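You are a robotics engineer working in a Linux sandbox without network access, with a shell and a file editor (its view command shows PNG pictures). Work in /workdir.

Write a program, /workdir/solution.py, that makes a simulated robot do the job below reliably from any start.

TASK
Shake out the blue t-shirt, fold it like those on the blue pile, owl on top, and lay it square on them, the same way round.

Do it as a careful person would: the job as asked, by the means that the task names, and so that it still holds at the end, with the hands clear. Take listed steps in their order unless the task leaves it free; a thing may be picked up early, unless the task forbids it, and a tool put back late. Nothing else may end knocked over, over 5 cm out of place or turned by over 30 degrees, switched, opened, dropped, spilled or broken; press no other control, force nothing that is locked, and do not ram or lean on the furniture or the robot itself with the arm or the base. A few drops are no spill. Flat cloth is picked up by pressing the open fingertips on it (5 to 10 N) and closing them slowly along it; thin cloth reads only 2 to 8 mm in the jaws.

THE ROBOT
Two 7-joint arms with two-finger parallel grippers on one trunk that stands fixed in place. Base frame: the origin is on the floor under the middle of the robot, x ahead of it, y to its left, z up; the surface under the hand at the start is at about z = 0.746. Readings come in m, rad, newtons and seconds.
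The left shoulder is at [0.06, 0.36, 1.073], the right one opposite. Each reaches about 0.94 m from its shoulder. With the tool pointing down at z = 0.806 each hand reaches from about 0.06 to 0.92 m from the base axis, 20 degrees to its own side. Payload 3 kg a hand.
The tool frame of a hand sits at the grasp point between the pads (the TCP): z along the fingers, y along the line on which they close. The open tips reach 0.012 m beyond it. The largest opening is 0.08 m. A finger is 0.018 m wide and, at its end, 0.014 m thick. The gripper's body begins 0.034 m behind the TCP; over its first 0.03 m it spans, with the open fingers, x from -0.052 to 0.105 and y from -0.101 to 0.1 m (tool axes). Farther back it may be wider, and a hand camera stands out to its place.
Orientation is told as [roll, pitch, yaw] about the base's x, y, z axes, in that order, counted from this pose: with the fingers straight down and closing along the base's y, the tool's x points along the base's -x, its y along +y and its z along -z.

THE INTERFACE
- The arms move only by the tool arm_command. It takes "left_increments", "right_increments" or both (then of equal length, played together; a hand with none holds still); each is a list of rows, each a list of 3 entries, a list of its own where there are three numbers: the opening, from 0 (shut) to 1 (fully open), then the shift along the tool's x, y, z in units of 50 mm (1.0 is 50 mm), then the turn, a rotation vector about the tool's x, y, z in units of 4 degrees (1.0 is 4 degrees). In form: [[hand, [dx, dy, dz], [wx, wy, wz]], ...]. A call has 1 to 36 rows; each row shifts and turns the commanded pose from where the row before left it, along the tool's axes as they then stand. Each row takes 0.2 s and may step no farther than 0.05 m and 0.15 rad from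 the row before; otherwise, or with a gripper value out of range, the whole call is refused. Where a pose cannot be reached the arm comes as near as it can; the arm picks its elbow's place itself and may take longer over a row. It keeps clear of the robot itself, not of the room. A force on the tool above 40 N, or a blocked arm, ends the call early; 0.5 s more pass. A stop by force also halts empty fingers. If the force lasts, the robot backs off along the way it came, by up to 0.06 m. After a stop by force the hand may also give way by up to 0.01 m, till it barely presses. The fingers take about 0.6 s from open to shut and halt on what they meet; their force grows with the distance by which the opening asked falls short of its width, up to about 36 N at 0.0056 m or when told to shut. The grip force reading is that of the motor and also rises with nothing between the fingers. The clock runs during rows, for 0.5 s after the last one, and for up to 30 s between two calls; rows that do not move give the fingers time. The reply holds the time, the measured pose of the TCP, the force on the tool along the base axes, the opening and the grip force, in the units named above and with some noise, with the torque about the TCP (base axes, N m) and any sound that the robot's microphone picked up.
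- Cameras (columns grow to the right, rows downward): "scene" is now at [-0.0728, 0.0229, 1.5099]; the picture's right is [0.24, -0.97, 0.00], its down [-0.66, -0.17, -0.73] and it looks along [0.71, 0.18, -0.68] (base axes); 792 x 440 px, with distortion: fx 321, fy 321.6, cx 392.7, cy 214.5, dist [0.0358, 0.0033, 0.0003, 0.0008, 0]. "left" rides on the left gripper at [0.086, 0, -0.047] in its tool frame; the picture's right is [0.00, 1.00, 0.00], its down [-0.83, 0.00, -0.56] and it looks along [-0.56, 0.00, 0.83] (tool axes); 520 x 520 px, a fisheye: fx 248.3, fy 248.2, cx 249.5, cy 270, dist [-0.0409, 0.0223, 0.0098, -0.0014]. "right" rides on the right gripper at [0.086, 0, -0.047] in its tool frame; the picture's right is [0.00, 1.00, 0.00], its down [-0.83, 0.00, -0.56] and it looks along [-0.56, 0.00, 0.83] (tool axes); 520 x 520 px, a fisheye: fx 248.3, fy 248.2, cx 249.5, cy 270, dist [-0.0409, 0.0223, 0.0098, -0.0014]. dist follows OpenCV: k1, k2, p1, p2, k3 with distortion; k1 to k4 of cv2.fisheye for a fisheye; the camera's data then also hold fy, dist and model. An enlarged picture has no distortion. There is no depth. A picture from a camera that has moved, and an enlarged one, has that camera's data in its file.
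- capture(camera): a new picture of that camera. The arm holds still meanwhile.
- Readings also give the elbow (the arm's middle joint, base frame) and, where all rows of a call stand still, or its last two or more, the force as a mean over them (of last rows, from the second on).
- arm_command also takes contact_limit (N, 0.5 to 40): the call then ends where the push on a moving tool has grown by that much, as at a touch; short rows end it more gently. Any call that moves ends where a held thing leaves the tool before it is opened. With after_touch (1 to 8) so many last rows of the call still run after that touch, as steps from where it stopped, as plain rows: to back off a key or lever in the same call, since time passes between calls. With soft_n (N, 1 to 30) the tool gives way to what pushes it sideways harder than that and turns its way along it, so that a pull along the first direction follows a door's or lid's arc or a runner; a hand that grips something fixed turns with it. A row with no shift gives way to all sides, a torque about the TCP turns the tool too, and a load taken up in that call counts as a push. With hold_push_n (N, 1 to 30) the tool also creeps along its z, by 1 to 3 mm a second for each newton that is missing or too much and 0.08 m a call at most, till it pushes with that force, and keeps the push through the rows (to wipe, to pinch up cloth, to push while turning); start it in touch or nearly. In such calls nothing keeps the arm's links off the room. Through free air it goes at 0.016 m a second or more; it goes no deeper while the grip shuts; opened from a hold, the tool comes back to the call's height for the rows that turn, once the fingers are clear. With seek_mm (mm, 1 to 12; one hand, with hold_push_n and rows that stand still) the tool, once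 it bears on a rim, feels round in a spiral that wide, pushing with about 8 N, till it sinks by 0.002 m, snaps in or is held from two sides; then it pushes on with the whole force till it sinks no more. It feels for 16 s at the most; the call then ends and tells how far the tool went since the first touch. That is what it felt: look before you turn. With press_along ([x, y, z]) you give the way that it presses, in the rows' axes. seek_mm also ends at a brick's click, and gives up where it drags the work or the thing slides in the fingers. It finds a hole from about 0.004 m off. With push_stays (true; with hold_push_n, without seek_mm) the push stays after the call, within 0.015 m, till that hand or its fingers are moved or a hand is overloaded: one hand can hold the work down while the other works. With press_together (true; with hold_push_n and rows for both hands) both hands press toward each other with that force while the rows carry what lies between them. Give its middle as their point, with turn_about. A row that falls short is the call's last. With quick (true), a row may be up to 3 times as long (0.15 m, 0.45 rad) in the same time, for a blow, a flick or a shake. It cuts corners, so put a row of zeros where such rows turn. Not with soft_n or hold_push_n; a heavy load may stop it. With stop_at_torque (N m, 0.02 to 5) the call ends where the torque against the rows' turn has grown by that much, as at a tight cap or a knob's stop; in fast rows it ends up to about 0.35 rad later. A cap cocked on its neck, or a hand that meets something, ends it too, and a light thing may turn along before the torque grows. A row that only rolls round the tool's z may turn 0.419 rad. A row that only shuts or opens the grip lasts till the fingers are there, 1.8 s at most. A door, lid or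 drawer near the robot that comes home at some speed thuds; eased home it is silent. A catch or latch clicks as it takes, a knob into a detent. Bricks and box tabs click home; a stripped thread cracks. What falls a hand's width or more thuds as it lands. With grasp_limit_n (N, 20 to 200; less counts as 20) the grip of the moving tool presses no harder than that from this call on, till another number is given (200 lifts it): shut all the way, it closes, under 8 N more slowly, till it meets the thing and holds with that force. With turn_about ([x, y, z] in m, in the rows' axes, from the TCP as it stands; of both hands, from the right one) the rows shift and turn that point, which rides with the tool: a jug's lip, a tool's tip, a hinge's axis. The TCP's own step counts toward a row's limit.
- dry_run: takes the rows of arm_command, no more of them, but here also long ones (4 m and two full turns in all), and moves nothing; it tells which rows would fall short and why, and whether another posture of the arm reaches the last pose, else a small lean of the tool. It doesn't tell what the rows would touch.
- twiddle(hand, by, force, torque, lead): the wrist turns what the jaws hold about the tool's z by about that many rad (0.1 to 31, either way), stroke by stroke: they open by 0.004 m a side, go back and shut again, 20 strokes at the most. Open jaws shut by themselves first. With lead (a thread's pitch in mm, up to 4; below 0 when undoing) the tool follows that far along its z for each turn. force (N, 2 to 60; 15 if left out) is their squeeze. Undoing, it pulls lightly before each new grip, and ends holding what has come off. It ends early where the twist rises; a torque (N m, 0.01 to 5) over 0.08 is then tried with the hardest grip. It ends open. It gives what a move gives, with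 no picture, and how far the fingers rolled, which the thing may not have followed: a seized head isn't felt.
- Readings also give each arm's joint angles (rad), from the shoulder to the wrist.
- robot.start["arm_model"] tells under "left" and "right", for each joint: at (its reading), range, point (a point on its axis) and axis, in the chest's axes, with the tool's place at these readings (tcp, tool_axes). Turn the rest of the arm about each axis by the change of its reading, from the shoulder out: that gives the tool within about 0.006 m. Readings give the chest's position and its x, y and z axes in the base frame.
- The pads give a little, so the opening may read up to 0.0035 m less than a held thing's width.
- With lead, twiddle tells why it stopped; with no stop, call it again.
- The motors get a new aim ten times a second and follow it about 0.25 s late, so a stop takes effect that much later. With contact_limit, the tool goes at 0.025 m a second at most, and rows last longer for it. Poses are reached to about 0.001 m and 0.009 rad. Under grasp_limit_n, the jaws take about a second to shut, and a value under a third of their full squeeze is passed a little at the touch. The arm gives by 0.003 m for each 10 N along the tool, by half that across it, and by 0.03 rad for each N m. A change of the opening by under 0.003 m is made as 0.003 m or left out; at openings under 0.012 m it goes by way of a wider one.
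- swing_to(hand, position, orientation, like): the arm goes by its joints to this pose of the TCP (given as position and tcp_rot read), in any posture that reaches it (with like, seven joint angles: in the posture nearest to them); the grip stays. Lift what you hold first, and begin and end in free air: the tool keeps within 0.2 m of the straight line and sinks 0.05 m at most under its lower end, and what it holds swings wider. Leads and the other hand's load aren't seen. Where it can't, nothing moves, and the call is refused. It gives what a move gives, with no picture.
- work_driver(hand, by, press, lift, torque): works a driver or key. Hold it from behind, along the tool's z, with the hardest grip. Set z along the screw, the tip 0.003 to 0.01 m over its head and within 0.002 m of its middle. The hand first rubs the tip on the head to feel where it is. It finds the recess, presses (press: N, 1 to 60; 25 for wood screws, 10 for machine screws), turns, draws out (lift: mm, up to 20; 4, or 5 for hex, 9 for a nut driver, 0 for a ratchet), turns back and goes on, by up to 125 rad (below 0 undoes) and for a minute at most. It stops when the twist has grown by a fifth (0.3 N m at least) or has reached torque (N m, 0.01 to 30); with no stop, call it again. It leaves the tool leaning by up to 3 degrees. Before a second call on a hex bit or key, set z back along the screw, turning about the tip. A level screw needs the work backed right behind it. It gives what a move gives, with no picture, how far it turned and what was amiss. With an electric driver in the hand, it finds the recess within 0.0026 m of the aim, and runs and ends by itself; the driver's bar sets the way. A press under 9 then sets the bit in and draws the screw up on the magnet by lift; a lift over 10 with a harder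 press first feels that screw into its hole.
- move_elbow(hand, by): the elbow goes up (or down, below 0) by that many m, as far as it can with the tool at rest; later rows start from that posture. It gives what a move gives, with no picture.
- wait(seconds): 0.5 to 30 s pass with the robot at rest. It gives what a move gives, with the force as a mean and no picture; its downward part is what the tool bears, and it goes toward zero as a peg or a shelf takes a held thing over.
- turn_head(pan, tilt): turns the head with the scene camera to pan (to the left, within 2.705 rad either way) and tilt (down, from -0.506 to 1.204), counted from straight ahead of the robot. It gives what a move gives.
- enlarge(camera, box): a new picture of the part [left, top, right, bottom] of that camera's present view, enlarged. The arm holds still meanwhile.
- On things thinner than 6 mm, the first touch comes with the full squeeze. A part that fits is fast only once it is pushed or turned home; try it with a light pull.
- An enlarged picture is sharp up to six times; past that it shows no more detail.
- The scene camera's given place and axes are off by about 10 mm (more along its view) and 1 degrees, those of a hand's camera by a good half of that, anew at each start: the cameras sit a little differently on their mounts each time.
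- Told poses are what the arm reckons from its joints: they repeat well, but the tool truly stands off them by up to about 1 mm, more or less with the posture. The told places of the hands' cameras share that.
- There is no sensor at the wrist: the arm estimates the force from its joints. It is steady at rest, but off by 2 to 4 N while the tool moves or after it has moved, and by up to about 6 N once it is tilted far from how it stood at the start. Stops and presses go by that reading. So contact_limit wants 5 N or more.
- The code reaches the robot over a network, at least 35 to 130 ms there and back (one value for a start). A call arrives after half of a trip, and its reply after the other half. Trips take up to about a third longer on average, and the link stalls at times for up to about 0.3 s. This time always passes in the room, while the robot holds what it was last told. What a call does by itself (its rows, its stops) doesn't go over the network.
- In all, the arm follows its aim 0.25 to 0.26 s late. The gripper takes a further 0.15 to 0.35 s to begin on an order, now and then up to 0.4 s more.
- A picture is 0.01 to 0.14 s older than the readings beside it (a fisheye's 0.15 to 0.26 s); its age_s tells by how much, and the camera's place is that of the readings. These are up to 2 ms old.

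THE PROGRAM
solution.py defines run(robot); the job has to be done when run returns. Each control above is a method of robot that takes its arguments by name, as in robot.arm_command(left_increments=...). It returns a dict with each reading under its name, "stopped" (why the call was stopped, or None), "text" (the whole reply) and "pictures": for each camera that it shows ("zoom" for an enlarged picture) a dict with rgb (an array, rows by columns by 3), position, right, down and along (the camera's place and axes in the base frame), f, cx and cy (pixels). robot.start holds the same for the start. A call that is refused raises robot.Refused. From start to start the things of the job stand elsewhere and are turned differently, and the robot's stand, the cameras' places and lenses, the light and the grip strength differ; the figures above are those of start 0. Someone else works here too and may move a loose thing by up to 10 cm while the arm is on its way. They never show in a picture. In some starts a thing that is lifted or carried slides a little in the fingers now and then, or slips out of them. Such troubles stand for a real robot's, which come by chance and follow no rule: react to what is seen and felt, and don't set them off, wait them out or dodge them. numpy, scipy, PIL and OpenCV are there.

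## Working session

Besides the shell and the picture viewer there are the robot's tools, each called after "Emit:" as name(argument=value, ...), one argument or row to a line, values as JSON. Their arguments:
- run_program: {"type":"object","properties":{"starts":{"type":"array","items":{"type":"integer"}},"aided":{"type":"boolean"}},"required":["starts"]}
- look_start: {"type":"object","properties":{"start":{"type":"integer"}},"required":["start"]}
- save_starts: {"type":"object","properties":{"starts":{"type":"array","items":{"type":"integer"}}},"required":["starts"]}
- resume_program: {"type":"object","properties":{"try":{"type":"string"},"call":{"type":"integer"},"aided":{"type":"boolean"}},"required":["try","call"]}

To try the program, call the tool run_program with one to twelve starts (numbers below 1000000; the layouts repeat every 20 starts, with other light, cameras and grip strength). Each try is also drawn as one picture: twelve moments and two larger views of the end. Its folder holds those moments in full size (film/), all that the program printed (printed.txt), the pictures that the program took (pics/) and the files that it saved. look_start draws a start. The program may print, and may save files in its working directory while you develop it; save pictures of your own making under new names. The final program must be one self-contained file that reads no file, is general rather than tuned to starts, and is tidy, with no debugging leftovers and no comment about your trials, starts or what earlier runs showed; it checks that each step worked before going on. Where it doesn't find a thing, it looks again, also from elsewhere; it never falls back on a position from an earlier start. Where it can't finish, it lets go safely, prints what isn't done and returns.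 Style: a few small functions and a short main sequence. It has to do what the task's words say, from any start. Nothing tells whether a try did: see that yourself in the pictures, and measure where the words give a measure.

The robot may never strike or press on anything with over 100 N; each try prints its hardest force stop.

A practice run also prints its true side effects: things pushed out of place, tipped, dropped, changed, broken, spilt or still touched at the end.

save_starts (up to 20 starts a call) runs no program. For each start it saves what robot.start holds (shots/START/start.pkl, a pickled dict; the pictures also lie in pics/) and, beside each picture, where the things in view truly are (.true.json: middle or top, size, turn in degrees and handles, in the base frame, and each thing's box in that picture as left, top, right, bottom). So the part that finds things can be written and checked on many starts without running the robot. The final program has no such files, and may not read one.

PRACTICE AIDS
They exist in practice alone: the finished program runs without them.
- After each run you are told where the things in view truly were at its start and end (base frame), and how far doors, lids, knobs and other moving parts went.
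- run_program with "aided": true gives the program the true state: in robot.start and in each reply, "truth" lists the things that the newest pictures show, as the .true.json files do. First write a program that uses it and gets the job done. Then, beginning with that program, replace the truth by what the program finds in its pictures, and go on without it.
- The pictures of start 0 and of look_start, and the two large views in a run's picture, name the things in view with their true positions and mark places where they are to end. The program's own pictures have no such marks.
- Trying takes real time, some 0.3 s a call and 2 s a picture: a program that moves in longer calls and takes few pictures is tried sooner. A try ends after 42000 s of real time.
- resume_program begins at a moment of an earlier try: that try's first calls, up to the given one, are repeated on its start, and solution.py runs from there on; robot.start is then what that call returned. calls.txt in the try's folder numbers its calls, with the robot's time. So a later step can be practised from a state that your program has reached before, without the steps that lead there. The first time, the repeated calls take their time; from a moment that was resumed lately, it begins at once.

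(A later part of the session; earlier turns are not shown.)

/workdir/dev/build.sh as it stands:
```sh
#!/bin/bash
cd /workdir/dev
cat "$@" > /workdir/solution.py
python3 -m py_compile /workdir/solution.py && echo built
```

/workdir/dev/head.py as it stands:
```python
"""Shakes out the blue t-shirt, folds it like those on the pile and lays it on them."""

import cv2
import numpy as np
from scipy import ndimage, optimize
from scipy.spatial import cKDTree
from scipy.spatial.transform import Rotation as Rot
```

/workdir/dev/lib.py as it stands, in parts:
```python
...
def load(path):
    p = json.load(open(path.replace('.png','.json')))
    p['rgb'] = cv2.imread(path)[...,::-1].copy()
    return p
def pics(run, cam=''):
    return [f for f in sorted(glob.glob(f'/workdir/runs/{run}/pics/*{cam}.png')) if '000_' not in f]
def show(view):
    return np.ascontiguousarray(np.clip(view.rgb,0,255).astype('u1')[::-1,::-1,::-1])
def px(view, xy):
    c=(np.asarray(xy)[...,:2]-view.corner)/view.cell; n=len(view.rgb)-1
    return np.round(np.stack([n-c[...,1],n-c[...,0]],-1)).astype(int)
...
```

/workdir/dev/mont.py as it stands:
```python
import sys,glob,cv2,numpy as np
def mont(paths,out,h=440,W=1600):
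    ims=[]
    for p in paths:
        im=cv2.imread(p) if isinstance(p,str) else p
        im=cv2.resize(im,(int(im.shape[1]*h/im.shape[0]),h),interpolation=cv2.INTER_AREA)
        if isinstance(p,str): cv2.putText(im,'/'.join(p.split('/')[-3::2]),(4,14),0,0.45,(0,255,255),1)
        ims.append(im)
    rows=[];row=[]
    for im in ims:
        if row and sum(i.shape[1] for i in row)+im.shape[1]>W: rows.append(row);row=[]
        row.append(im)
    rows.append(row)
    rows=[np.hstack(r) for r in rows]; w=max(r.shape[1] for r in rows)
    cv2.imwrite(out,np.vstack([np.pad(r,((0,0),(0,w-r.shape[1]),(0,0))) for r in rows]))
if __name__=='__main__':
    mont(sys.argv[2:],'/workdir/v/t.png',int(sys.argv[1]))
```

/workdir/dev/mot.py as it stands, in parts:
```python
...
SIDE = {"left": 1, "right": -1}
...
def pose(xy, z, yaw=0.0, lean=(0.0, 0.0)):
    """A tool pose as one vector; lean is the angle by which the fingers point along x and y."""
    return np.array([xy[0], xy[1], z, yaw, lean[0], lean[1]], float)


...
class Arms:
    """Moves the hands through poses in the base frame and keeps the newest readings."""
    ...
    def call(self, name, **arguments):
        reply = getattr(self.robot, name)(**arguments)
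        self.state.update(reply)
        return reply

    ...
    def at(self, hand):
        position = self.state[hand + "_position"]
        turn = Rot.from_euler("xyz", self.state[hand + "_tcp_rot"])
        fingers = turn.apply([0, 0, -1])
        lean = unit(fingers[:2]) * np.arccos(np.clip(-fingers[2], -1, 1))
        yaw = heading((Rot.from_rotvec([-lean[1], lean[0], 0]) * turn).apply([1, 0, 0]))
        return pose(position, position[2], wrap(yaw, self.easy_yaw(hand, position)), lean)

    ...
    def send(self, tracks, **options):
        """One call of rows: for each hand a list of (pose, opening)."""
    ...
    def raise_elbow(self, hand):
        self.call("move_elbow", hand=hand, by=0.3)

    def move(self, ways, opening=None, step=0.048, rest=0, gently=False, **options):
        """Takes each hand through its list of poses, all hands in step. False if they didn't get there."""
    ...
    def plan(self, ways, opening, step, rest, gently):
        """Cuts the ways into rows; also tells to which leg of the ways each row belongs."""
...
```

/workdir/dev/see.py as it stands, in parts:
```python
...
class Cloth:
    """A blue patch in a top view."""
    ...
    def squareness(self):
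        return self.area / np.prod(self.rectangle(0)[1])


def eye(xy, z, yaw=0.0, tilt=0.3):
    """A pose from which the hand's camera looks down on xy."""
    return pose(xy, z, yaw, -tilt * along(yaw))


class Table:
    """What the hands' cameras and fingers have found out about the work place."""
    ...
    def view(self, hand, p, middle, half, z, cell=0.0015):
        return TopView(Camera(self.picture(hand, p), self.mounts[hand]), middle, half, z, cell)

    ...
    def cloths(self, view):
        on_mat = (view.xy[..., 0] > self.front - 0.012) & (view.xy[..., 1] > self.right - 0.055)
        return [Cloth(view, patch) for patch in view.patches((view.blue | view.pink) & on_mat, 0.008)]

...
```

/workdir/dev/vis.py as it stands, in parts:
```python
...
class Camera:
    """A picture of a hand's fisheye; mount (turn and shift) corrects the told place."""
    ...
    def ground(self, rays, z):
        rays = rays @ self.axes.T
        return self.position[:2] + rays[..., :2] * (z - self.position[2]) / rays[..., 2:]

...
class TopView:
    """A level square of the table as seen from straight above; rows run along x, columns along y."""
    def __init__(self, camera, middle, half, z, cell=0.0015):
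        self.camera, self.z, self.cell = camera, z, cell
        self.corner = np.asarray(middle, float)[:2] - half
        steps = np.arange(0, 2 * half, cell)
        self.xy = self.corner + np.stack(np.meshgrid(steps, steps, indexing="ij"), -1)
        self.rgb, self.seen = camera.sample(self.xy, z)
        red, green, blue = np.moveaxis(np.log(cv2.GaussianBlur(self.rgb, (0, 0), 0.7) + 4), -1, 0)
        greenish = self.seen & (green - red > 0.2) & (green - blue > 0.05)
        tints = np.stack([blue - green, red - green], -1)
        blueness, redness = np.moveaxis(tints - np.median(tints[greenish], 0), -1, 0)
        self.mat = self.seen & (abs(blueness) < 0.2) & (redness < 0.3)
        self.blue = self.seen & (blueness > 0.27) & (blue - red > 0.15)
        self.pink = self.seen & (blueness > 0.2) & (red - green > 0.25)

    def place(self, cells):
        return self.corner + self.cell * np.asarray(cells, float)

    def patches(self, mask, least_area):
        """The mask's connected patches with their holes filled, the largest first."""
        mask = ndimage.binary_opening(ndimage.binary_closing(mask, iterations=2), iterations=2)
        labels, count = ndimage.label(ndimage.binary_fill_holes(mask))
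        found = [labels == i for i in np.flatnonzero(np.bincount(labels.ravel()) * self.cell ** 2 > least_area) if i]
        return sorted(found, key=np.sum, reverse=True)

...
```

```bash
cd /workdir/dev; cat > p1.py <<'EOF'

def run(robot):
    arms = Arms(robot)
    def q(name):
        print(name, arms.at("left")[:3].round(2), np.round(arms.state["left_joint angles"], 2)[:4], round(arms.state["left_elbow"][2], 2))
    arms.move({"right": [pose([0.45, -0.5], 1.1)]})
    for x in (0.40, 0.456):
      for mode in range(3):
        arms.move({"left": [pose([0.6, 0.22], 0.95, -1.7, (0, -0.15)), pose([0.378, 0.19], 0.95, -1.57, (0, -0.15))]})
        arms.move({"left": [eye([x + 0.06, 0.80], 1.066)]})
        arms.move({"left": [eye([x + 0.08, 0.12], 1.04)]})
        if mode == 2:
            arms.call("swing_to", hand="left", position=arms.state["left_position"], orientation=arms.state["left_tcp_rot"], like=[0.5, 0.1, 0, 2.0, 0, 1.3, 0.5])
        arms.move({"left": [pose([x, 0.19], 0.9), pose([x, 0.19], 0.80, 0.08, (0, -0.15))]})
        arms.move({"left": [pose([x, 0.55], 0.80, 0.02, (0, -0.15))]}, step=0.025)
        if mode == 0:
            arms.raise_elbow("left")
        q(f"{x} {mode} slide")
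        way = [pose([x, 0.66], 0.886, 0.02, (0, -0.15)), pose([x, 0.75], 0.886, 0.02, (0, -0.15)), pose([x, 0.828], 0.83, 0.02)]
        arms.send(arms.plan({"left": way}, None, 0.025, 0, False)[0]); q("   end")
        arms.move({"left": [pose([x, 0.82], 0.95)]})
EOF
./build.sh head.py mot.py vis.py see.py p1.py
```

```text
built
```

Emit:
run_program(
  starts=[37],
  aided=true,
)

```text
start 37: the program ran to its end; ended at 147 s after 47 calls; force stops 0; side effects: none; picture: runs/019_start37/film.png
truly, at the start (base frame, m): blue t-shirt middle [0.756, 0.151, 0.774], its own corners (two of the hem, then the upper outer ends) [[0.68, 0.175, 0.743], [0.751, 0.156, 0.743], [0.767, 0.041, 0.743], [0.732, 0.242, 0.743]], the middle of its top edge [0.826, 0.1, 0.747], 21% lying open; blue album page middle [0.662, -0.155, 0.756], turned -90.0 degrees; yellow album page middle [0.75, -0.155, 0.756], turned -90.0 degrees; purple album page middle [0.574, -0.155, 0.756], turned -90.0 degrees; spacer strip middle [0.712, -0.25, 0.755], turned -90.0 degrees; spacer strip middle [0.712, -0.3, 0.755], turned -90.0 degrees; spacer strip middle [0.712, -0.35, 0.755], turned -90.0 degrees; album back cover middle [0.602, -0.35, 0.767], turned -90.0 degrees
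truly, at the end (base frame, m): blue t-shirt middle [0.756, 0.151, 0.774], its own corners (two of the hem, then the upper outer ends) [[0.68, 0.175, 0.743], [0.751, 0.156, 0.743], [0.767, 0.041, 0.743], [0.732, 0.242, 0.743]], the middle of its top edge [0.826, 0.1, 0.747], 21% lying open; folded blue t-shirt middle [0.469, 0.77, 0.773], turned -89.0 degrees; folded blue t-shirt middle [0.479, 0.774, 0.752], turned -91.0 degrees; yellow napkin middle [0.712, 0.733, 0.766], its own corners [[0.738, 0.83, 0.768], [0.705, 0.728, 0.742], [0.766, 0.634, 0.742], [0.778, 0.799, 0.742]], 29% lying open; album back cover middle [0.602, -0.35, 0.767], turned -90.0 degrees
0.4 0 slide [0.4  0.55 0.8 ] [-0.53  0.2   0.02  2.68] 1.37
   end [0.4  0.83 0.83] [-0.77  0.47 -0.17  2.12] 1.32
0.4 1 slide [0.4  0.55 0.8 ] [-1.15  0.25  0.56  2.7 ] 1.36
   end [0.4  0.83 0.83] [-1.28  0.5   0.33  2.1 ] 1.31
0.4 2 slide [0.4  0.55 0.8 ] [-0.37  0.2  -0.12  2.68] 1.37
   end [0.4  0.83 0.83] [-0.61  0.49 -0.32  2.11] 1.31
0.456 0 slide [0.46 0.55 0.8 ] [-0.7   0.3   0.22  2.53] 1.35
   end [0.46 0.83 0.83] [-0.88  0.54  0.02  1.98] 1.3
0.456 1 slide [0.46 0.55 0.8 ] [-1.16  0.37  0.61  2.53] 1.34
   end [0.46 0.83 0.83] [-1.3   0.6   0.45  1.97] 1.29
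0.456 2 slide [0.46 0.55 0.8 ] [-0.35  0.3  -0.09  2.52] 1.35
   end [0.46 0.83 0.83] [-0.59  0.56 -0.28  1.97] 1.3
```

```bash
cd /workdir/dev
cat lib.py; cat sn.py; ls ../runs/016_start43/pics ../runs/016_start46/pics | head -60
```

```text
import json,glob
for f in ('head.py','mot.py','vis.py','see.py','unf.py'):
    exec(open('/workdir/dev/'+f).read())
def load(path):
    p = json.load(open(path.replace('.png','.json')))
    p['rgb'] = cv2.imread(path)[...,::-1].copy()
    return p
def pics(run, cam=''):
    return [f for f in sorted(glob.glob(f'/workdir/runs/{run}/pics/*{cam}.png')) if '000_' not in f]
def show(view):
    return np.ascontiguousarray(np.clip(view.rgb,0,255).astype('u1')[::-1,::-1,::-1])
def px(view, xy):
    c=(np.asarray(xy)[...,:2]-view.corner)/view.cell; n=len(view.rgb)-1
    return np.round(np.stack([n-c[...,1],n-c[...,0]],-1)).astype(int)
from mont import mont
import sys,glob,re,cv2
from mont import mont
# sn.py RUN pattern height
run,pat,h=sys.argv[1],sys.argv[2],int(sys.argv[3])
ds=sorted(glob.glob(f'../runs/{run}_start*'),key=lambda d:int(d.split('start')[1]))
if len(sys.argv)>4: ds=[d for d in ds if d.split('start')[1] in sys.argv[4].split(',')]
ims=[cv2.imread(f) for d in ds for f in sorted(glob.glob(d+'/snap*.png')) if re.search(pat,f.split('/')[-1])]
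mont(ims,'/workdir/v/t.png',h,1620)
../runs/016_start43/pics:
000_left.json
000_left.png
000_right.json
000_right.png
000_scene.json
000_scene.png
003_left.json
003_left.png
011_left.json
011_left.png
013_left.json
013_left.png
015_left.json
015_left.png
018_left.json
018_left.png
022_right.json
022_right.png
024_right.json
024_right.png
026_right.json
026_right.png
029_right.json
029_right.png
033_left.json
033_left.png
054_left.json
054_left.png
071_left.json
071_left.png
085_left.json
085_left.png
099_left.json
099_left.png
101_left.json
101_left.png
111_left.json
111_left.png
113_left.json
113_left.png
128_left.json
128_left.png
141_left.json
141_left.png
155_left.json
155_left.png
168_left.json
168_left.png
170_left.json
170_left.png

../runs/016_start46/pics:
000_left.json
000_left.png
000_right.json
000_right.png
000_scene.json
000_scene.png
003_left.json
```

```bash
cd /workdir/dev; cat > t4.py <<'EOF'
from lib import *
import pickle,sys
ims=[]
for run,idx in (('016_start43',[0,-2,-1]),('016_start46',[0,-2,-1])):
    st=pickle.load(open(f'../runs/{run}/state.pkl','rb')) if glob.glob(f'../runs/{run}/state.pkl') else None
    fs=pics(run,'left')
    for i in idx:
        if abs(i)<=len(fs): ims.append(cv2.imread(fs[i]))
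mont(ims,'/workdir/v/t.png',400,1620)
EOF
python3 t4.py; ls ../runs/016_start46/pics | tail -4
```

```text
026_right.json
026_right.png
029_right.json
029_right.png
```

View /workdir/v/t.png

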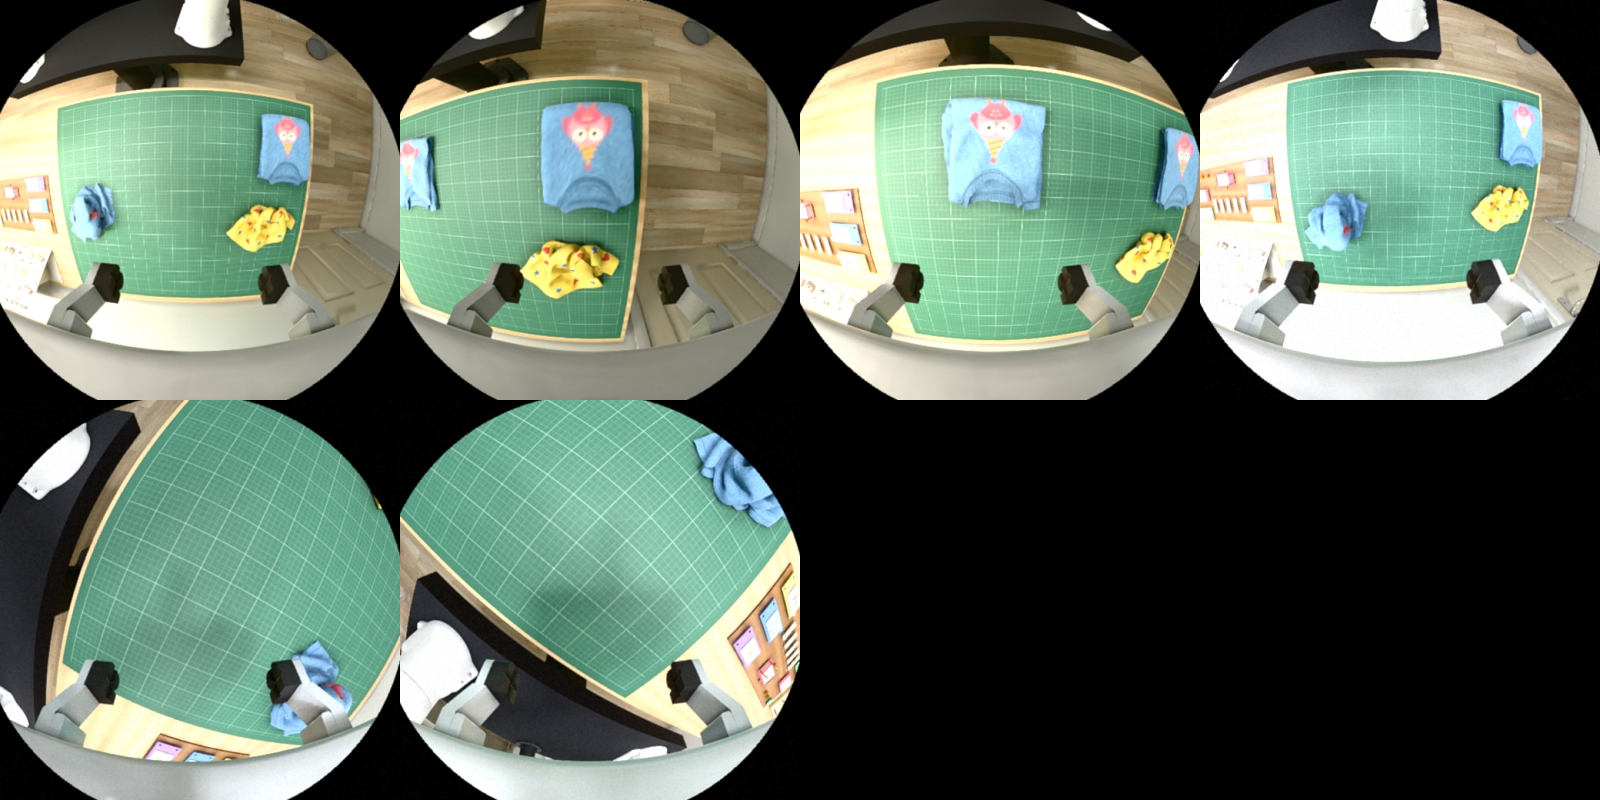

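```bash
cd /workdir/dev; cat > t5.py <<'EOF'
from lib import *
import pickle,sys,os
rows=[]
for d in sorted(glob.glob('../runs/01[2346]_start*')):
    run=os.path.basename(d)
    for cam in ('left','right'):
      for f in pics(run,cam):
        p=load(f)
        if p['position'][2]<0.97: continue
        c=Camera(p)
        mid=c.ground(np.array([0,0,1.]),0.745)
        v=TopView(c,mid,0.45,0.745,0.003)
        red,green,blue=np.moveaxis(np.log(cv2.GaussianBlur(v.rgb,(0,0),0.7)+4),-1,0)
        g=v.seen&(green-red>0.2)&(green-blue>0.05)
        m=np.median((blue-green)[g]); mr=np.median((red-green)[g])
        bn=blue-green-m
        cl=ndimage.binary_erosion(v.seen&(bn>0.14)&(blue-red>0.1),iterations=3)
        if cl.sum()<500: continue
        rows.append((run,os.path.basename(f),m,mr,*np.percentile(bn[cl],[3,50,97]),*np.percentile((blue-red)[cl],[3,50]),np.median(v.rgb[cl][:,2]),np.percentile(bn[g],99)))
a=np.array([r[2:] for r in rows])
print(len(a))
for i,n in enumerate('matBG matRG bn3 bn50 bn97 br3 br50 B matbn99'.split()): print(n,np.percentile(a[:,i],[0,2,10,50,90,100]).round(2))
for i in np.argsort(a[:,3])[:12]: print(rows[i][:2],a[i].round(2))
EOF
python3 t5.py
```

```text
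737
matBG [-0.34 -0.32 -0.28 -0.23 -0.17 -0.09]
matRG [-0.82 -0.73 -0.68 -0.53 -0.44 -0.33]
bn3 [0.14 0.15 0.25 0.39 0.43 0.49]
bn50 [0.15 0.26 0.39 0.43 0.46 0.52]
bn97 [0.28 0.41 0.44 0.49 0.56 0.67]
br3 [0.11 0.12 0.15 0.38 0.52 0.76]
br50 [0.13 0.23 0.42 0.51 0.65 0.88]
B [ 11.89  22.73 108.28 173.25 213.02 254.69]
matbn99 [0.03 0.04 0.05 0.08 0.11 0.2 ]
('014_start26', '033_left.png') [-1.3000e-01 -7.7000e-01  1.4000e-01  1.5000e-01  4.3000e-01  1.1000e-01
  1.4000e-01  1.7872e+02  7.0000e-02]
('014_start26', '043_left.png') [-1.3000e-01 -7.7000e-01  1.4000e-01  1.5000e-01  4.5000e-01  1.1000e-01
  1.4000e-01  1.6772e+02  7.0000e-02]
('016_start47', '037_left.png') [-1.4000e-01 -7.4000e-01  1.5000e-01  1.6000e-01  4.7000e-01  1.1000e-01
  1.3000e-01  1.7112e+02  7.0000e-02]
('016_start40', '033_right.png') [-0.22 -0.58  0.18  0.22  0.47  0.21  0.26 22.44  0.08]
('016_start40', '018_left.png') [-0.21 -0.56  0.17  0.22  0.28  0.17  0.22 22.84  0.05]
('014_start30', '031_right.png') [-0.22 -0.57  0.17  0.23  0.49  0.13  0.23 26.25  0.14]
('016_start40', '021_left.png') [-0.2  -0.52  0.18  0.23  0.52  0.15  0.22 31.42  0.05]
('016_start37', '017_left.png') [-0.23 -0.6   0.17  0.24  0.3   0.18  0.23 13.72  0.06]
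('014_start30', '019_left.png') [-0.22 -0.51  0.19  0.24  0.53  0.12  0.19 24.02  0.15]
('014_start30', '017_left.png') [-0.23 -0.58  0.18  0.25  0.44  0.11  0.17 25.46  0.14]
('016_start46', '003_left.png') [-1.5000e-01 -4.3000e-01  1.5000e-01  2.5000e-01  4.5000e-01  2.3000e-01
  4.2000e-01  2.5304e+02  4.0000e-02]
('016_start37', '031_right.png') [-0.25 -0.54  0.2   0.25  0.49  0.11  0.15 21.32  0.07]
```

```bash
cd /workdir/dev; python3 - <<'EOF'
s=open('vis.py').read()
old=s[s.index("        self.mat = self.seen"):s.index("    def place(")]
new='''        glaring = blue > np.log(240)
        self.mat = self.seen & (abs(blueness) < 0.2) & (redness < 0.3) & ~glaring
        self.blue = self.seen & ((blueness > 0.27) | glaring) & (blue - red > 0.15)
        self.pink = self.seen & (blueness > 0.17) & (red - green > 0.2)
        printed = self.blue | self.pink
        self.cloth = printed | ndimage.binary_closing(printed, np.ones((3, 3)), round(0.009 / cell)) & (redness > 0.3)

'''
s=s.replace(old,new); open('vis.py','w').write(s)
s=open('see.py').read()
s=s.replace("view.patches((view.blue | view.pink) & on_mat, 0.008)","view.patches(view.cloth & on_mat, 0.008)")
open('see.py','w').write(s)
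EOF
cat > t6.py <<'EOF'
from lib import *
import pickle,sys,os
ims=[]
for d in sorted(glob.glob('../runs/01[2346]_start*')):
    run=os.path.basename(d)
    p=load(pics(run,'left')[0])
    v=TopView(Camera(p),[0.6,0.33],0.8,0.746,0.003)
    mats=v.patches(v.mat,0.2)
    t=Table.__new__(Table); t.front,t.right=np.percentile(v.xy[mats[0]],0.5,axis=0)
    cs=t.cloths(v)
    print(run[4:], f"{t.front:.2f} {t.right:.2f}", *[f"| {c.middle[0]-t.front:.2f},{c.middle[1]-t.right:.2f} a{c.area:.3f} s{c.squareness():.2f} o{len(c.owl)*9e-6:.4f}" for c in cs])
for run,i in (('016_start46',0),('016_start43',-1),('016_start43',-2),('016_start43',-4)):
    p=load(pics(run,'left')[i]); c=Camera(p); mid=c.ground(np.array([0,0,1.]),0.745)
    v=TopView(c,mid,0.6 if i==0 else 0.3,0.75,0.003 if i==0 else 0.0015); im=show(v)
    for pa in v.patches(v.cloth,0.008):
        cv2.polylines(im,[px(v,Cloth(v,pa).outline)],True,(0,0,255))
    ims.append(im)
mont(ims,'/workdir/v/t.png',400,1620)
EOF
python3 t6.py
```

```text
start0 0.25 0.10 | 0.16,0.79 a0.044 s0.91 o0.0041 | 0.44,0.14 a0.030 s0.76 o0.0004
start1 0.24 0.09 | 0.16,0.82 a0.049 s0.90 o0.0046 | 0.48,0.15 a0.033 s0.75 o0.0005
start10 0.25 -0.14 | 0.16,0.78 a0.043 s0.93 o0.0040 | 0.43,0.16 a0.030 s0.76 o0.0007
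start11 0.24 -0.01 | 0.17,0.80 a0.045 s0.90 o0.0044 | 0.48,0.13 a0.031 s0.75 o0.0005
start2 0.25 -0.00 | 0.16,0.79 a0.045 s0.90 o0.0040 | 0.46,0.17 a0.030 s0.76 o0.0005
start3 0.30 -0.16 | 0.16,0.78 a0.041 s0.93 o0.0038 | 0.39,0.12 a0.030 s0.76 o0.0009
start4 0.26 -0.00 | 0.16,0.78 a0.044 s0.91 o0.0037 | 0.43,0.16 a0.030 s0.75 o0.0005
start5 0.26 -0.09 | 0.16,0.77 a0.042 s0.92 o0.0041 | 0.43,0.15 a0.030 s0.78 o0.0007
start6 0.25 0.00 | 0.16,0.80 a0.047 s0.90 o0.0048 | 0.48,0.14 a0.033 s0.76 o0.0006
start7 0.25 -0.17 | 0.16,0.80 a0.044 s0.93 o0.0047 | 0.44,0.16 a0.033 s0.76 o0.0009
start8 0.25 -0.11 | 0.16,0.78 a0.042 s0.90 o0.0036 | 0.42,0.16 a0.030 s0.77 o0.0006
start9 0.25 -0.10 | 0.16,0.78 a0.042 s0.91 o0.0044 | 0.43,0.17 a0.031 s0.77 o0.0007
start12 0.24 -0.31 | 0.16,0.79 a0.043 s0.93 o0.0042 | 0.47,0.12 a0.035 s0.75 o0.0012
start13 0.25 -0.11 | 0.16,0.79 a0.042 s0.90 o0.0041 | 0.43,0.14 a0.031 s0.76 o0.0008
start14 0.25 -0.16 | 0.16,0.79 a0.043 s0.92 o0.0045 | 0.42,0.14 a0.032 s0.78 o0.0008
start15 0.30 -0.15 | 0.16,0.78 a0.041 s0.92 o0.0038 | 0.41,0.12 a0.031 s0.78 o0.0008
start16 0.25 -0.01 | 0.16,0.80 a0.045 s0.91 o0.0036 | 0.50,0.17 a0.033 s0.75 o0.0004
start17 0.31 0.01 | 0.16,0.79 a0.044 s0.90 o0.0041 | 0.46,0.14 a0.033 s0.75 o0.0004
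start18 0.25 -0.06 | 0.16,0.80 a0.044 s0.92 o0.0042 | 0.48,0.14 a0.033 s0.77 o0.0006
start19 0.25 -0.05 | 0.16,0.80 a0.046 s0.89 o0.0046 | 0.42,0.15 a0.033 s0.75 o0.0006
start20 0.25 0.09 | 0.16,0.79 a0.044 s0.90 o0.0038 | 0.45,0.15 a0.030 s0.76 o0.0004
start21 0.25 0.08 | 0.16,0.81 a0.048 s0.91 o0.0042 | 0.47,0.15 a0.033 s0.76 o0.0004
start22 0.24 -0.01 | 0.17,0.81 a0.047 s0.91 o0.0045 | 0.47,0.17 a0.032 s0.76 o0.0006
start23 0.30 -0.16 | 0.17,0.81 a0.045 s0.92 o0.0047 | 0.40,0.12 a0.033 s0.76 o0.0011
start24 0.23 0.00 | 0.16,0.79 a0.046 s0.91 o0.0040 | 0.43,0.16 a0.030 s0.75 o0.0005
start25 0.26 -0.12 | 0.16,0.79 a0.042 s0.92 o0.0039 | 0.43,0.16 a0.031 s0.77 o0.0007
start26 0.25 0.00 | 0.16,0.79 a0.045 s0.91 o0.0032 | 0.48,0.14 a0.031 s0.77 o0.0004
start27 0.24 -0.16 | 0.17,0.80 a0.045 s0.92 o0.0042 | 0.44,0.16 a0.032 s0.76 o0.0008
start28 0.25 -0.10 | 0.16,0.78 a0.043 s0.92 o0.0041 | 0.42,0.15 a0.030 s0.76 o0.0007
start29 0.26 -0.11 | 0.17,0.81 a0.046 s0.90 o0.0044 | 0.44,0.17 a0.033 s0.77 o0.0008
start30 0.26 -0.16 | 0.16,0.79 a0.042 s0.92 o0.0038 | 0.43,0.16 a0.031 s0.76 o0.0008
start31 0.25 0.00 | 0.16,0.80 a0.045 s0.91 o0.0039 | 0.48,0.13 a0.032 s0.76 o0.0005
start32 0.26 -0.30 | 0.16,0.77 a0.042 s0.93 o0.0039 | 0.46,0.12 a0.032 s0.76 o0.0011
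start33 0.25 -0.11 | 0.16,0.79 a0.043 s0.93 o0.0037 | 0.44,0.15 a0.030 s0.76 o0.0007
start34 0.25 -0.13 | 0.16,0.78 a0.043 s0.92 o0.0044 | 0.42,0.14 a0.031 s0.77 o0.0008
start35 0.29 -0.14 | 0.17,0.78 a0.042 s0.91 o0.0040 | 0.41,0.12 a0.031 s0.78 o0.0008
start36 0.24 -0.01 | 0.16,0.79 a0.044 s0.91 o0.0036 | 0.49,0.17 a0.032 s0.75 o0.0004
start37 0.30 -0.00 | 0.16,0.80 a0.046 s0.91 o0.0040 | 0.47,0.15 a0.034 s0.75 o0.0004
start38 0.26 -0.06 | 0.16,0.78 a0.043 s0.90 o0.0034 | 0.47,0.14 a0.031 s0.78 o0.0006
start39 0.25 -0.07 | 0.16,0.81 a0.045 s0.92 o0.0036 | 0.43,0.16 a0.033 s0.76 o0.0005
start40 0.25 0.09 | 0.16,0.80 a0.047 s0.92 o0.0037 | 0.45,0.15 a0.032 s0.76 o0.0004
start41 0.24 0.10 | 0.17,0.80 a0.045 s0.90 o0.0045 | 0.46,0.15 a0.030 s0.76 o0.0004
start42 0.23 -0.01 | 0.17,0.81 a0.048 s0.91 o0.0040 | 0.47,0.18 a0.032 s0.76 o0.0006
start43 0.30 -0.16 | 0.17,0.79 a0.042 s0.92 o0.0034 | 0.39,0.13 a0.028 s0.72 o0.0009
start44 0.25 0.00 | 0.16,0.79 a0.045 s0.90 o0.0044 | 0.44,0.17 a0.031 s0.76 o0.0006
start45 0.26 -0.10 | 0.16,0.78 a0.043 s0.93 o0.0042 | 0.43,0.15 a0.031 s0.77 o0.0007
start46 0.23 -0.01 | 0.17,0.80 a0.044 s0.93 o0.0019 | 0.49,0.15 a0.032 s0.76 o0.0005
start47 0.26 -0.13 | 0.16,0.77 a0.041 s0.93 o0.0032 | 0.42,0.15 a0.029 s0.77 o0.0006
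```

View /workdir/v/t.png

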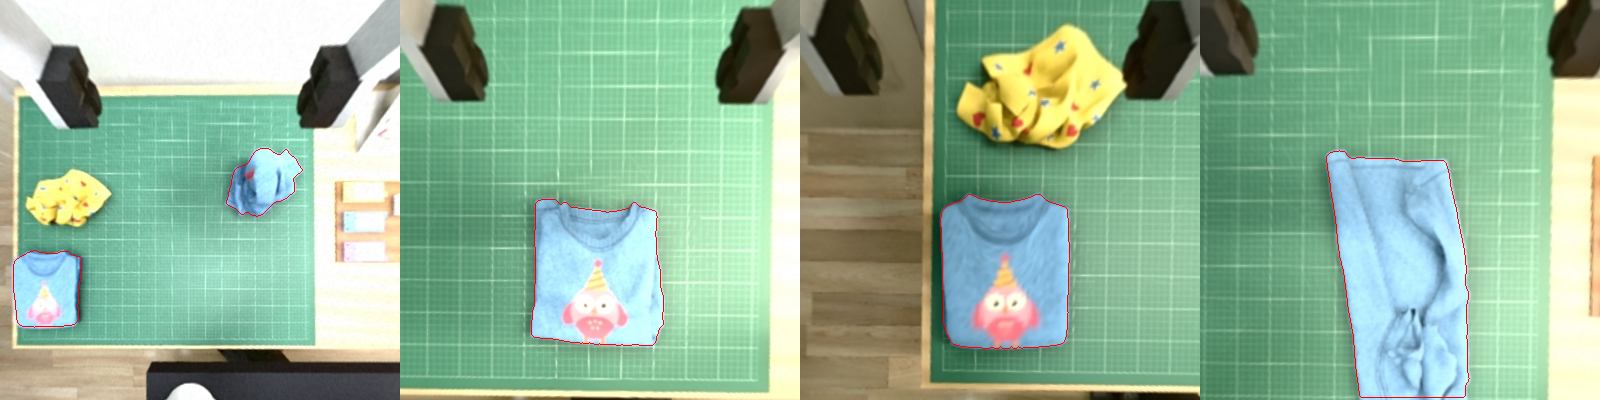

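```bash
cd /workdir/dev; grep -n "def cross" -A22 e9.py | cut -c1-220; grep -n "def cross" -A22 e10.py | cut -c1-220; for r in 013 014 016; do for d in ../runs/${r}_start*; do echo -n "$(basename $d): "; awk '/^snap.*strip/{f=1} f&&/^grab/{printf "%s ",$0} /^snap.*cross/{f=0}' $d/log.txt; echo; done; done
```

```text
013_start12: grab [3.2, 3.5] 
013_start13: grab [3.6, 2.9] 
013_start14: grab [2.9, 2.2] 
013_start15: grab [4.8, 3.1] 
013_start16: grab [2.0, 8.3] 
013_start17: grab [4.3, 2.9] 
013_start18: grab [7.0, 3.4] 
013_start19: grab [3.8, 3.2] 
013_start20: grab [2.3, 2.7] 
013_start21: grab [3.2, 3.1] 
013_start22: grab [4.2, 8.6] 
013_start23: grab [4.1, 3.2] 
014_start24: grab [0.0, 4.0] 
014_start25: grab [1.4, 2.2] 
014_start26: grab [1.8, 4.7] 
014_start27: grab [1.8, 3.2] 
014_start28: grab [2.9, 4.5] 
014_start29: grab [0.0, 3.6] 
014_start30: grab [2.7, 2.3] 
014_start31: grab [0.0, 4.4] 
014_start32: grab [2.4, 3.7] 
014_start33: grab [0.0, 4.1] 
014_start34: grab [0.0, 7.0] 
014_start35: grab [0.0, 4.2] 
016_start36: grab [3.8, 5.4] 
016_start37: grab [6.2, 4.4] 
016_start38: grab [0.0, 0.0] grab [0.0, 0.0] grab [0.0, 0.0] 
016_start39: grab [2.8, 1.7] 
016_start40: 
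016_start41: 
016_start42: grab [0.0, 1.9] grab [0.0, 1.9] grab [0.0, 1.9] 
016_start43: grab [0.0, 2.9] grab [0.0, 5.1] grab [4.4, 3.0] 
016_start44: grab [0.0, 2.1] grab [0.0, 4.8] grab [0.0, 3.6] 
016_start45: grab [3.5, 5.3] 
016_start46: 
016_start47: grab [0.0, 5.0] grab [0.0, 4.4] grab [0.0, 5.2] 
```

```bash
cd /workdir/dev; python3 sn.py 016 'strip|cross' 300
```

```text
(no output)
```

View /workdir/v/t.png

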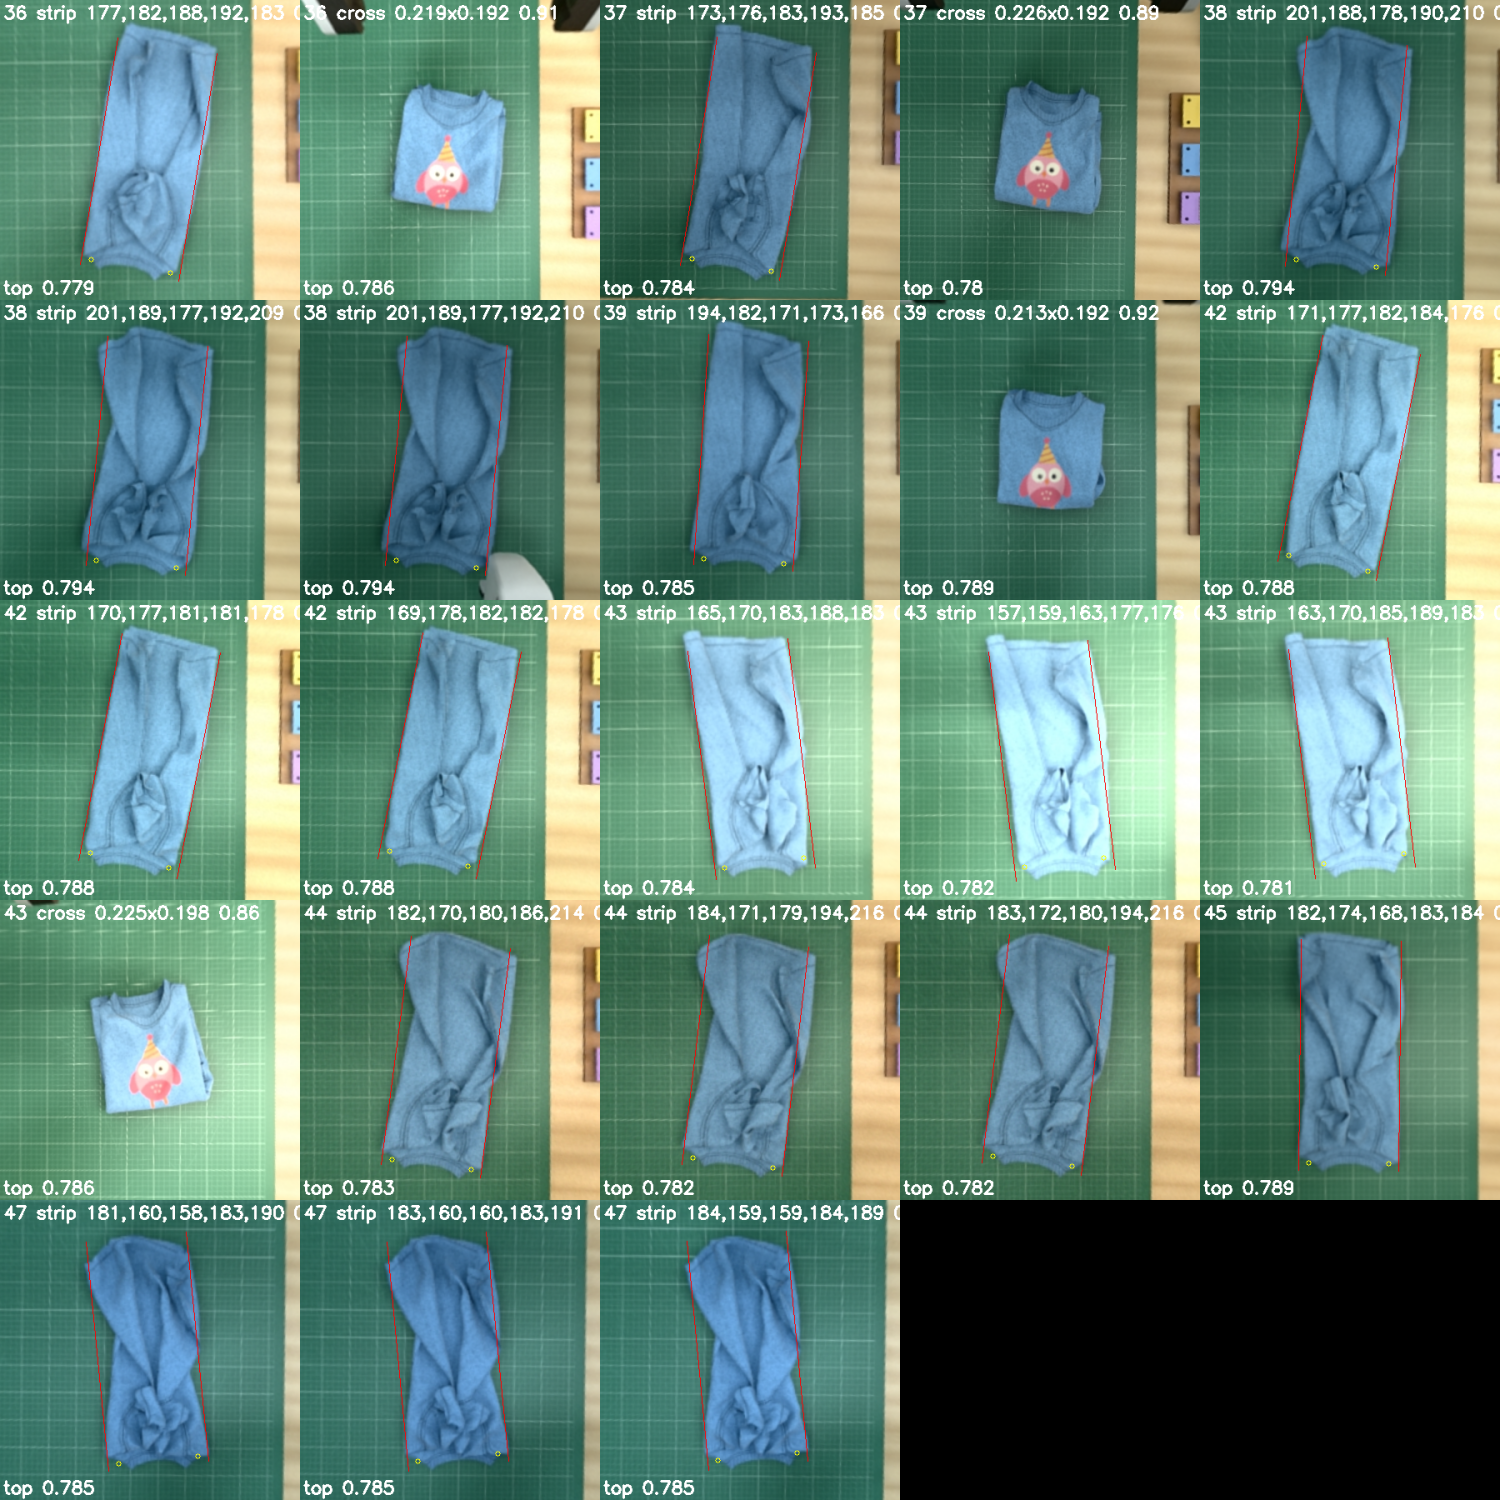

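```bash
cd /workdir/dev; python3 sn.py 016 'side|strip' 400 36,42 ; sed -n 1,200p e9.py | grep -n -i -A14 "shoulder\|S1" | head -60 | cut -c1-200
```

```text
4:    reach = np.linalg.norm(collar + [0.39, -0.07] - table.arms.shoulder["right"][:2])
5-    return Frame(collar, -np.clip((reach - 0.79) / 0.27, 0, 0.2))
6-
7-def raised(p, z):
8-    return np.r_[p[:2], max(p[2], z), p[3:]]
9-
10-def grab(table, spots, opening=0.045, thick=0.0, over=0.14):
11-    arms = table.arms
12-    def at(p, z):
13-        return np.r_[p[:2], table.z + z, p[3:]]
14-    ok = arms.move({h: [raised(arms.at(h), table.z + over), at(p, over), at(p, 0.04 + thick), at(p, 0.02 + thick)] for h, p in spots.items()}, opening)
15-    if not ok: log("NOT ARRIVED")
16-    table.press(list(spots))
17-    arms.grip(spots, 0.0)
18-    log("grab", [round(1000 * arms.width(h), 1) for h in spots])
--
45:        away = A - arms.shoulder["right"][:2]
46-        if np.linalg.norm(away) > 0.8:
47-            yaw = wrap(out, arms.easy_yaw("left", A), np.pi)
48-            grab(table, {"left": pose(A, 0, yaw)}, over=0.16)
49-            goal = A - unit(away) * max(np.linalg.norm(away) - 0.76, 0.06)
50-            turn = wrap(heading(goal - near) - out)
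51-            arms.move({"left": [pose(A + 0.005 * along(out), table.z + 0.04, yaw), pose((A + goal) / 2 + 0.01 * along(out), table.z + 0.04, yaw + turn / 2), pose(goal, table.z + 0.022, yaw + turn)]
52-            arms.grip(["left"], 0.045)
53-            continue
54-        spots = {"right": pose(A, 0, wrap(out + np.pi, arms.easy_yaw("right", A))), "left": pose(B, 0, wrap(out, arms.easy_yaw("left", B)))}
55-        arms.move({h: [p + np.r_[SIDE[h] * -0.08 * along(out), table.z + 0.22, 0, 0, 0]] for h, p in spots.items()})
56-        if grab(table, spots, over=0.16):
57-            break
58-        arms.grip(HANDS, 0.045)
59-    arms.move({h: [arms.at(h) + np.r_[-SIDE[h] * 0.04 * along(out), 0.15, 0, 0, 0]] for h in HANDS})
--
83:    hand = "left" if np.linalg.norm(spot - arms.shoulder["left"][:2]) < 0.76 else "right"
84-    yaw = wrap(frame.angle, arms.easy_yaw(hand, spot), np.pi)
85-    table.clear(other(hand))
86-    if grab(table, {hand: pose(spot, 0, yaw)}, thick=0.004):
87-        arms.move({hand: [pose(frame(u, w), table.z + TIP + h, yaw, lean * frame.axes[1]) for w, h, lean in arc(v, 2 * fold - v, rise * abs(v - fold), 0.022, 0.35)]})
88-    arms.grip([hand], 0.04)
89-
90-def fold_sides(table, frame, F, rise):
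91-    for side, edges in ((1, [-0.157]), (-1, [0.09])):
92-        for attempt in range(5):
93-            cloth = table.shirt(frame(0.2, 0))
94-            frame, misfit = locate(cloth, frame, edges if attempt or side < 0 else [-0.157, 0.157])
95-            u, v = frame.local(cloth.outline).T
96-            out = side * v
97-            zone = (u < 0.2) if out[u < 0.2].max() > 0.125 else (u > 0.36) if out[u > 0.36].max() > 0.115 else u > 0
```

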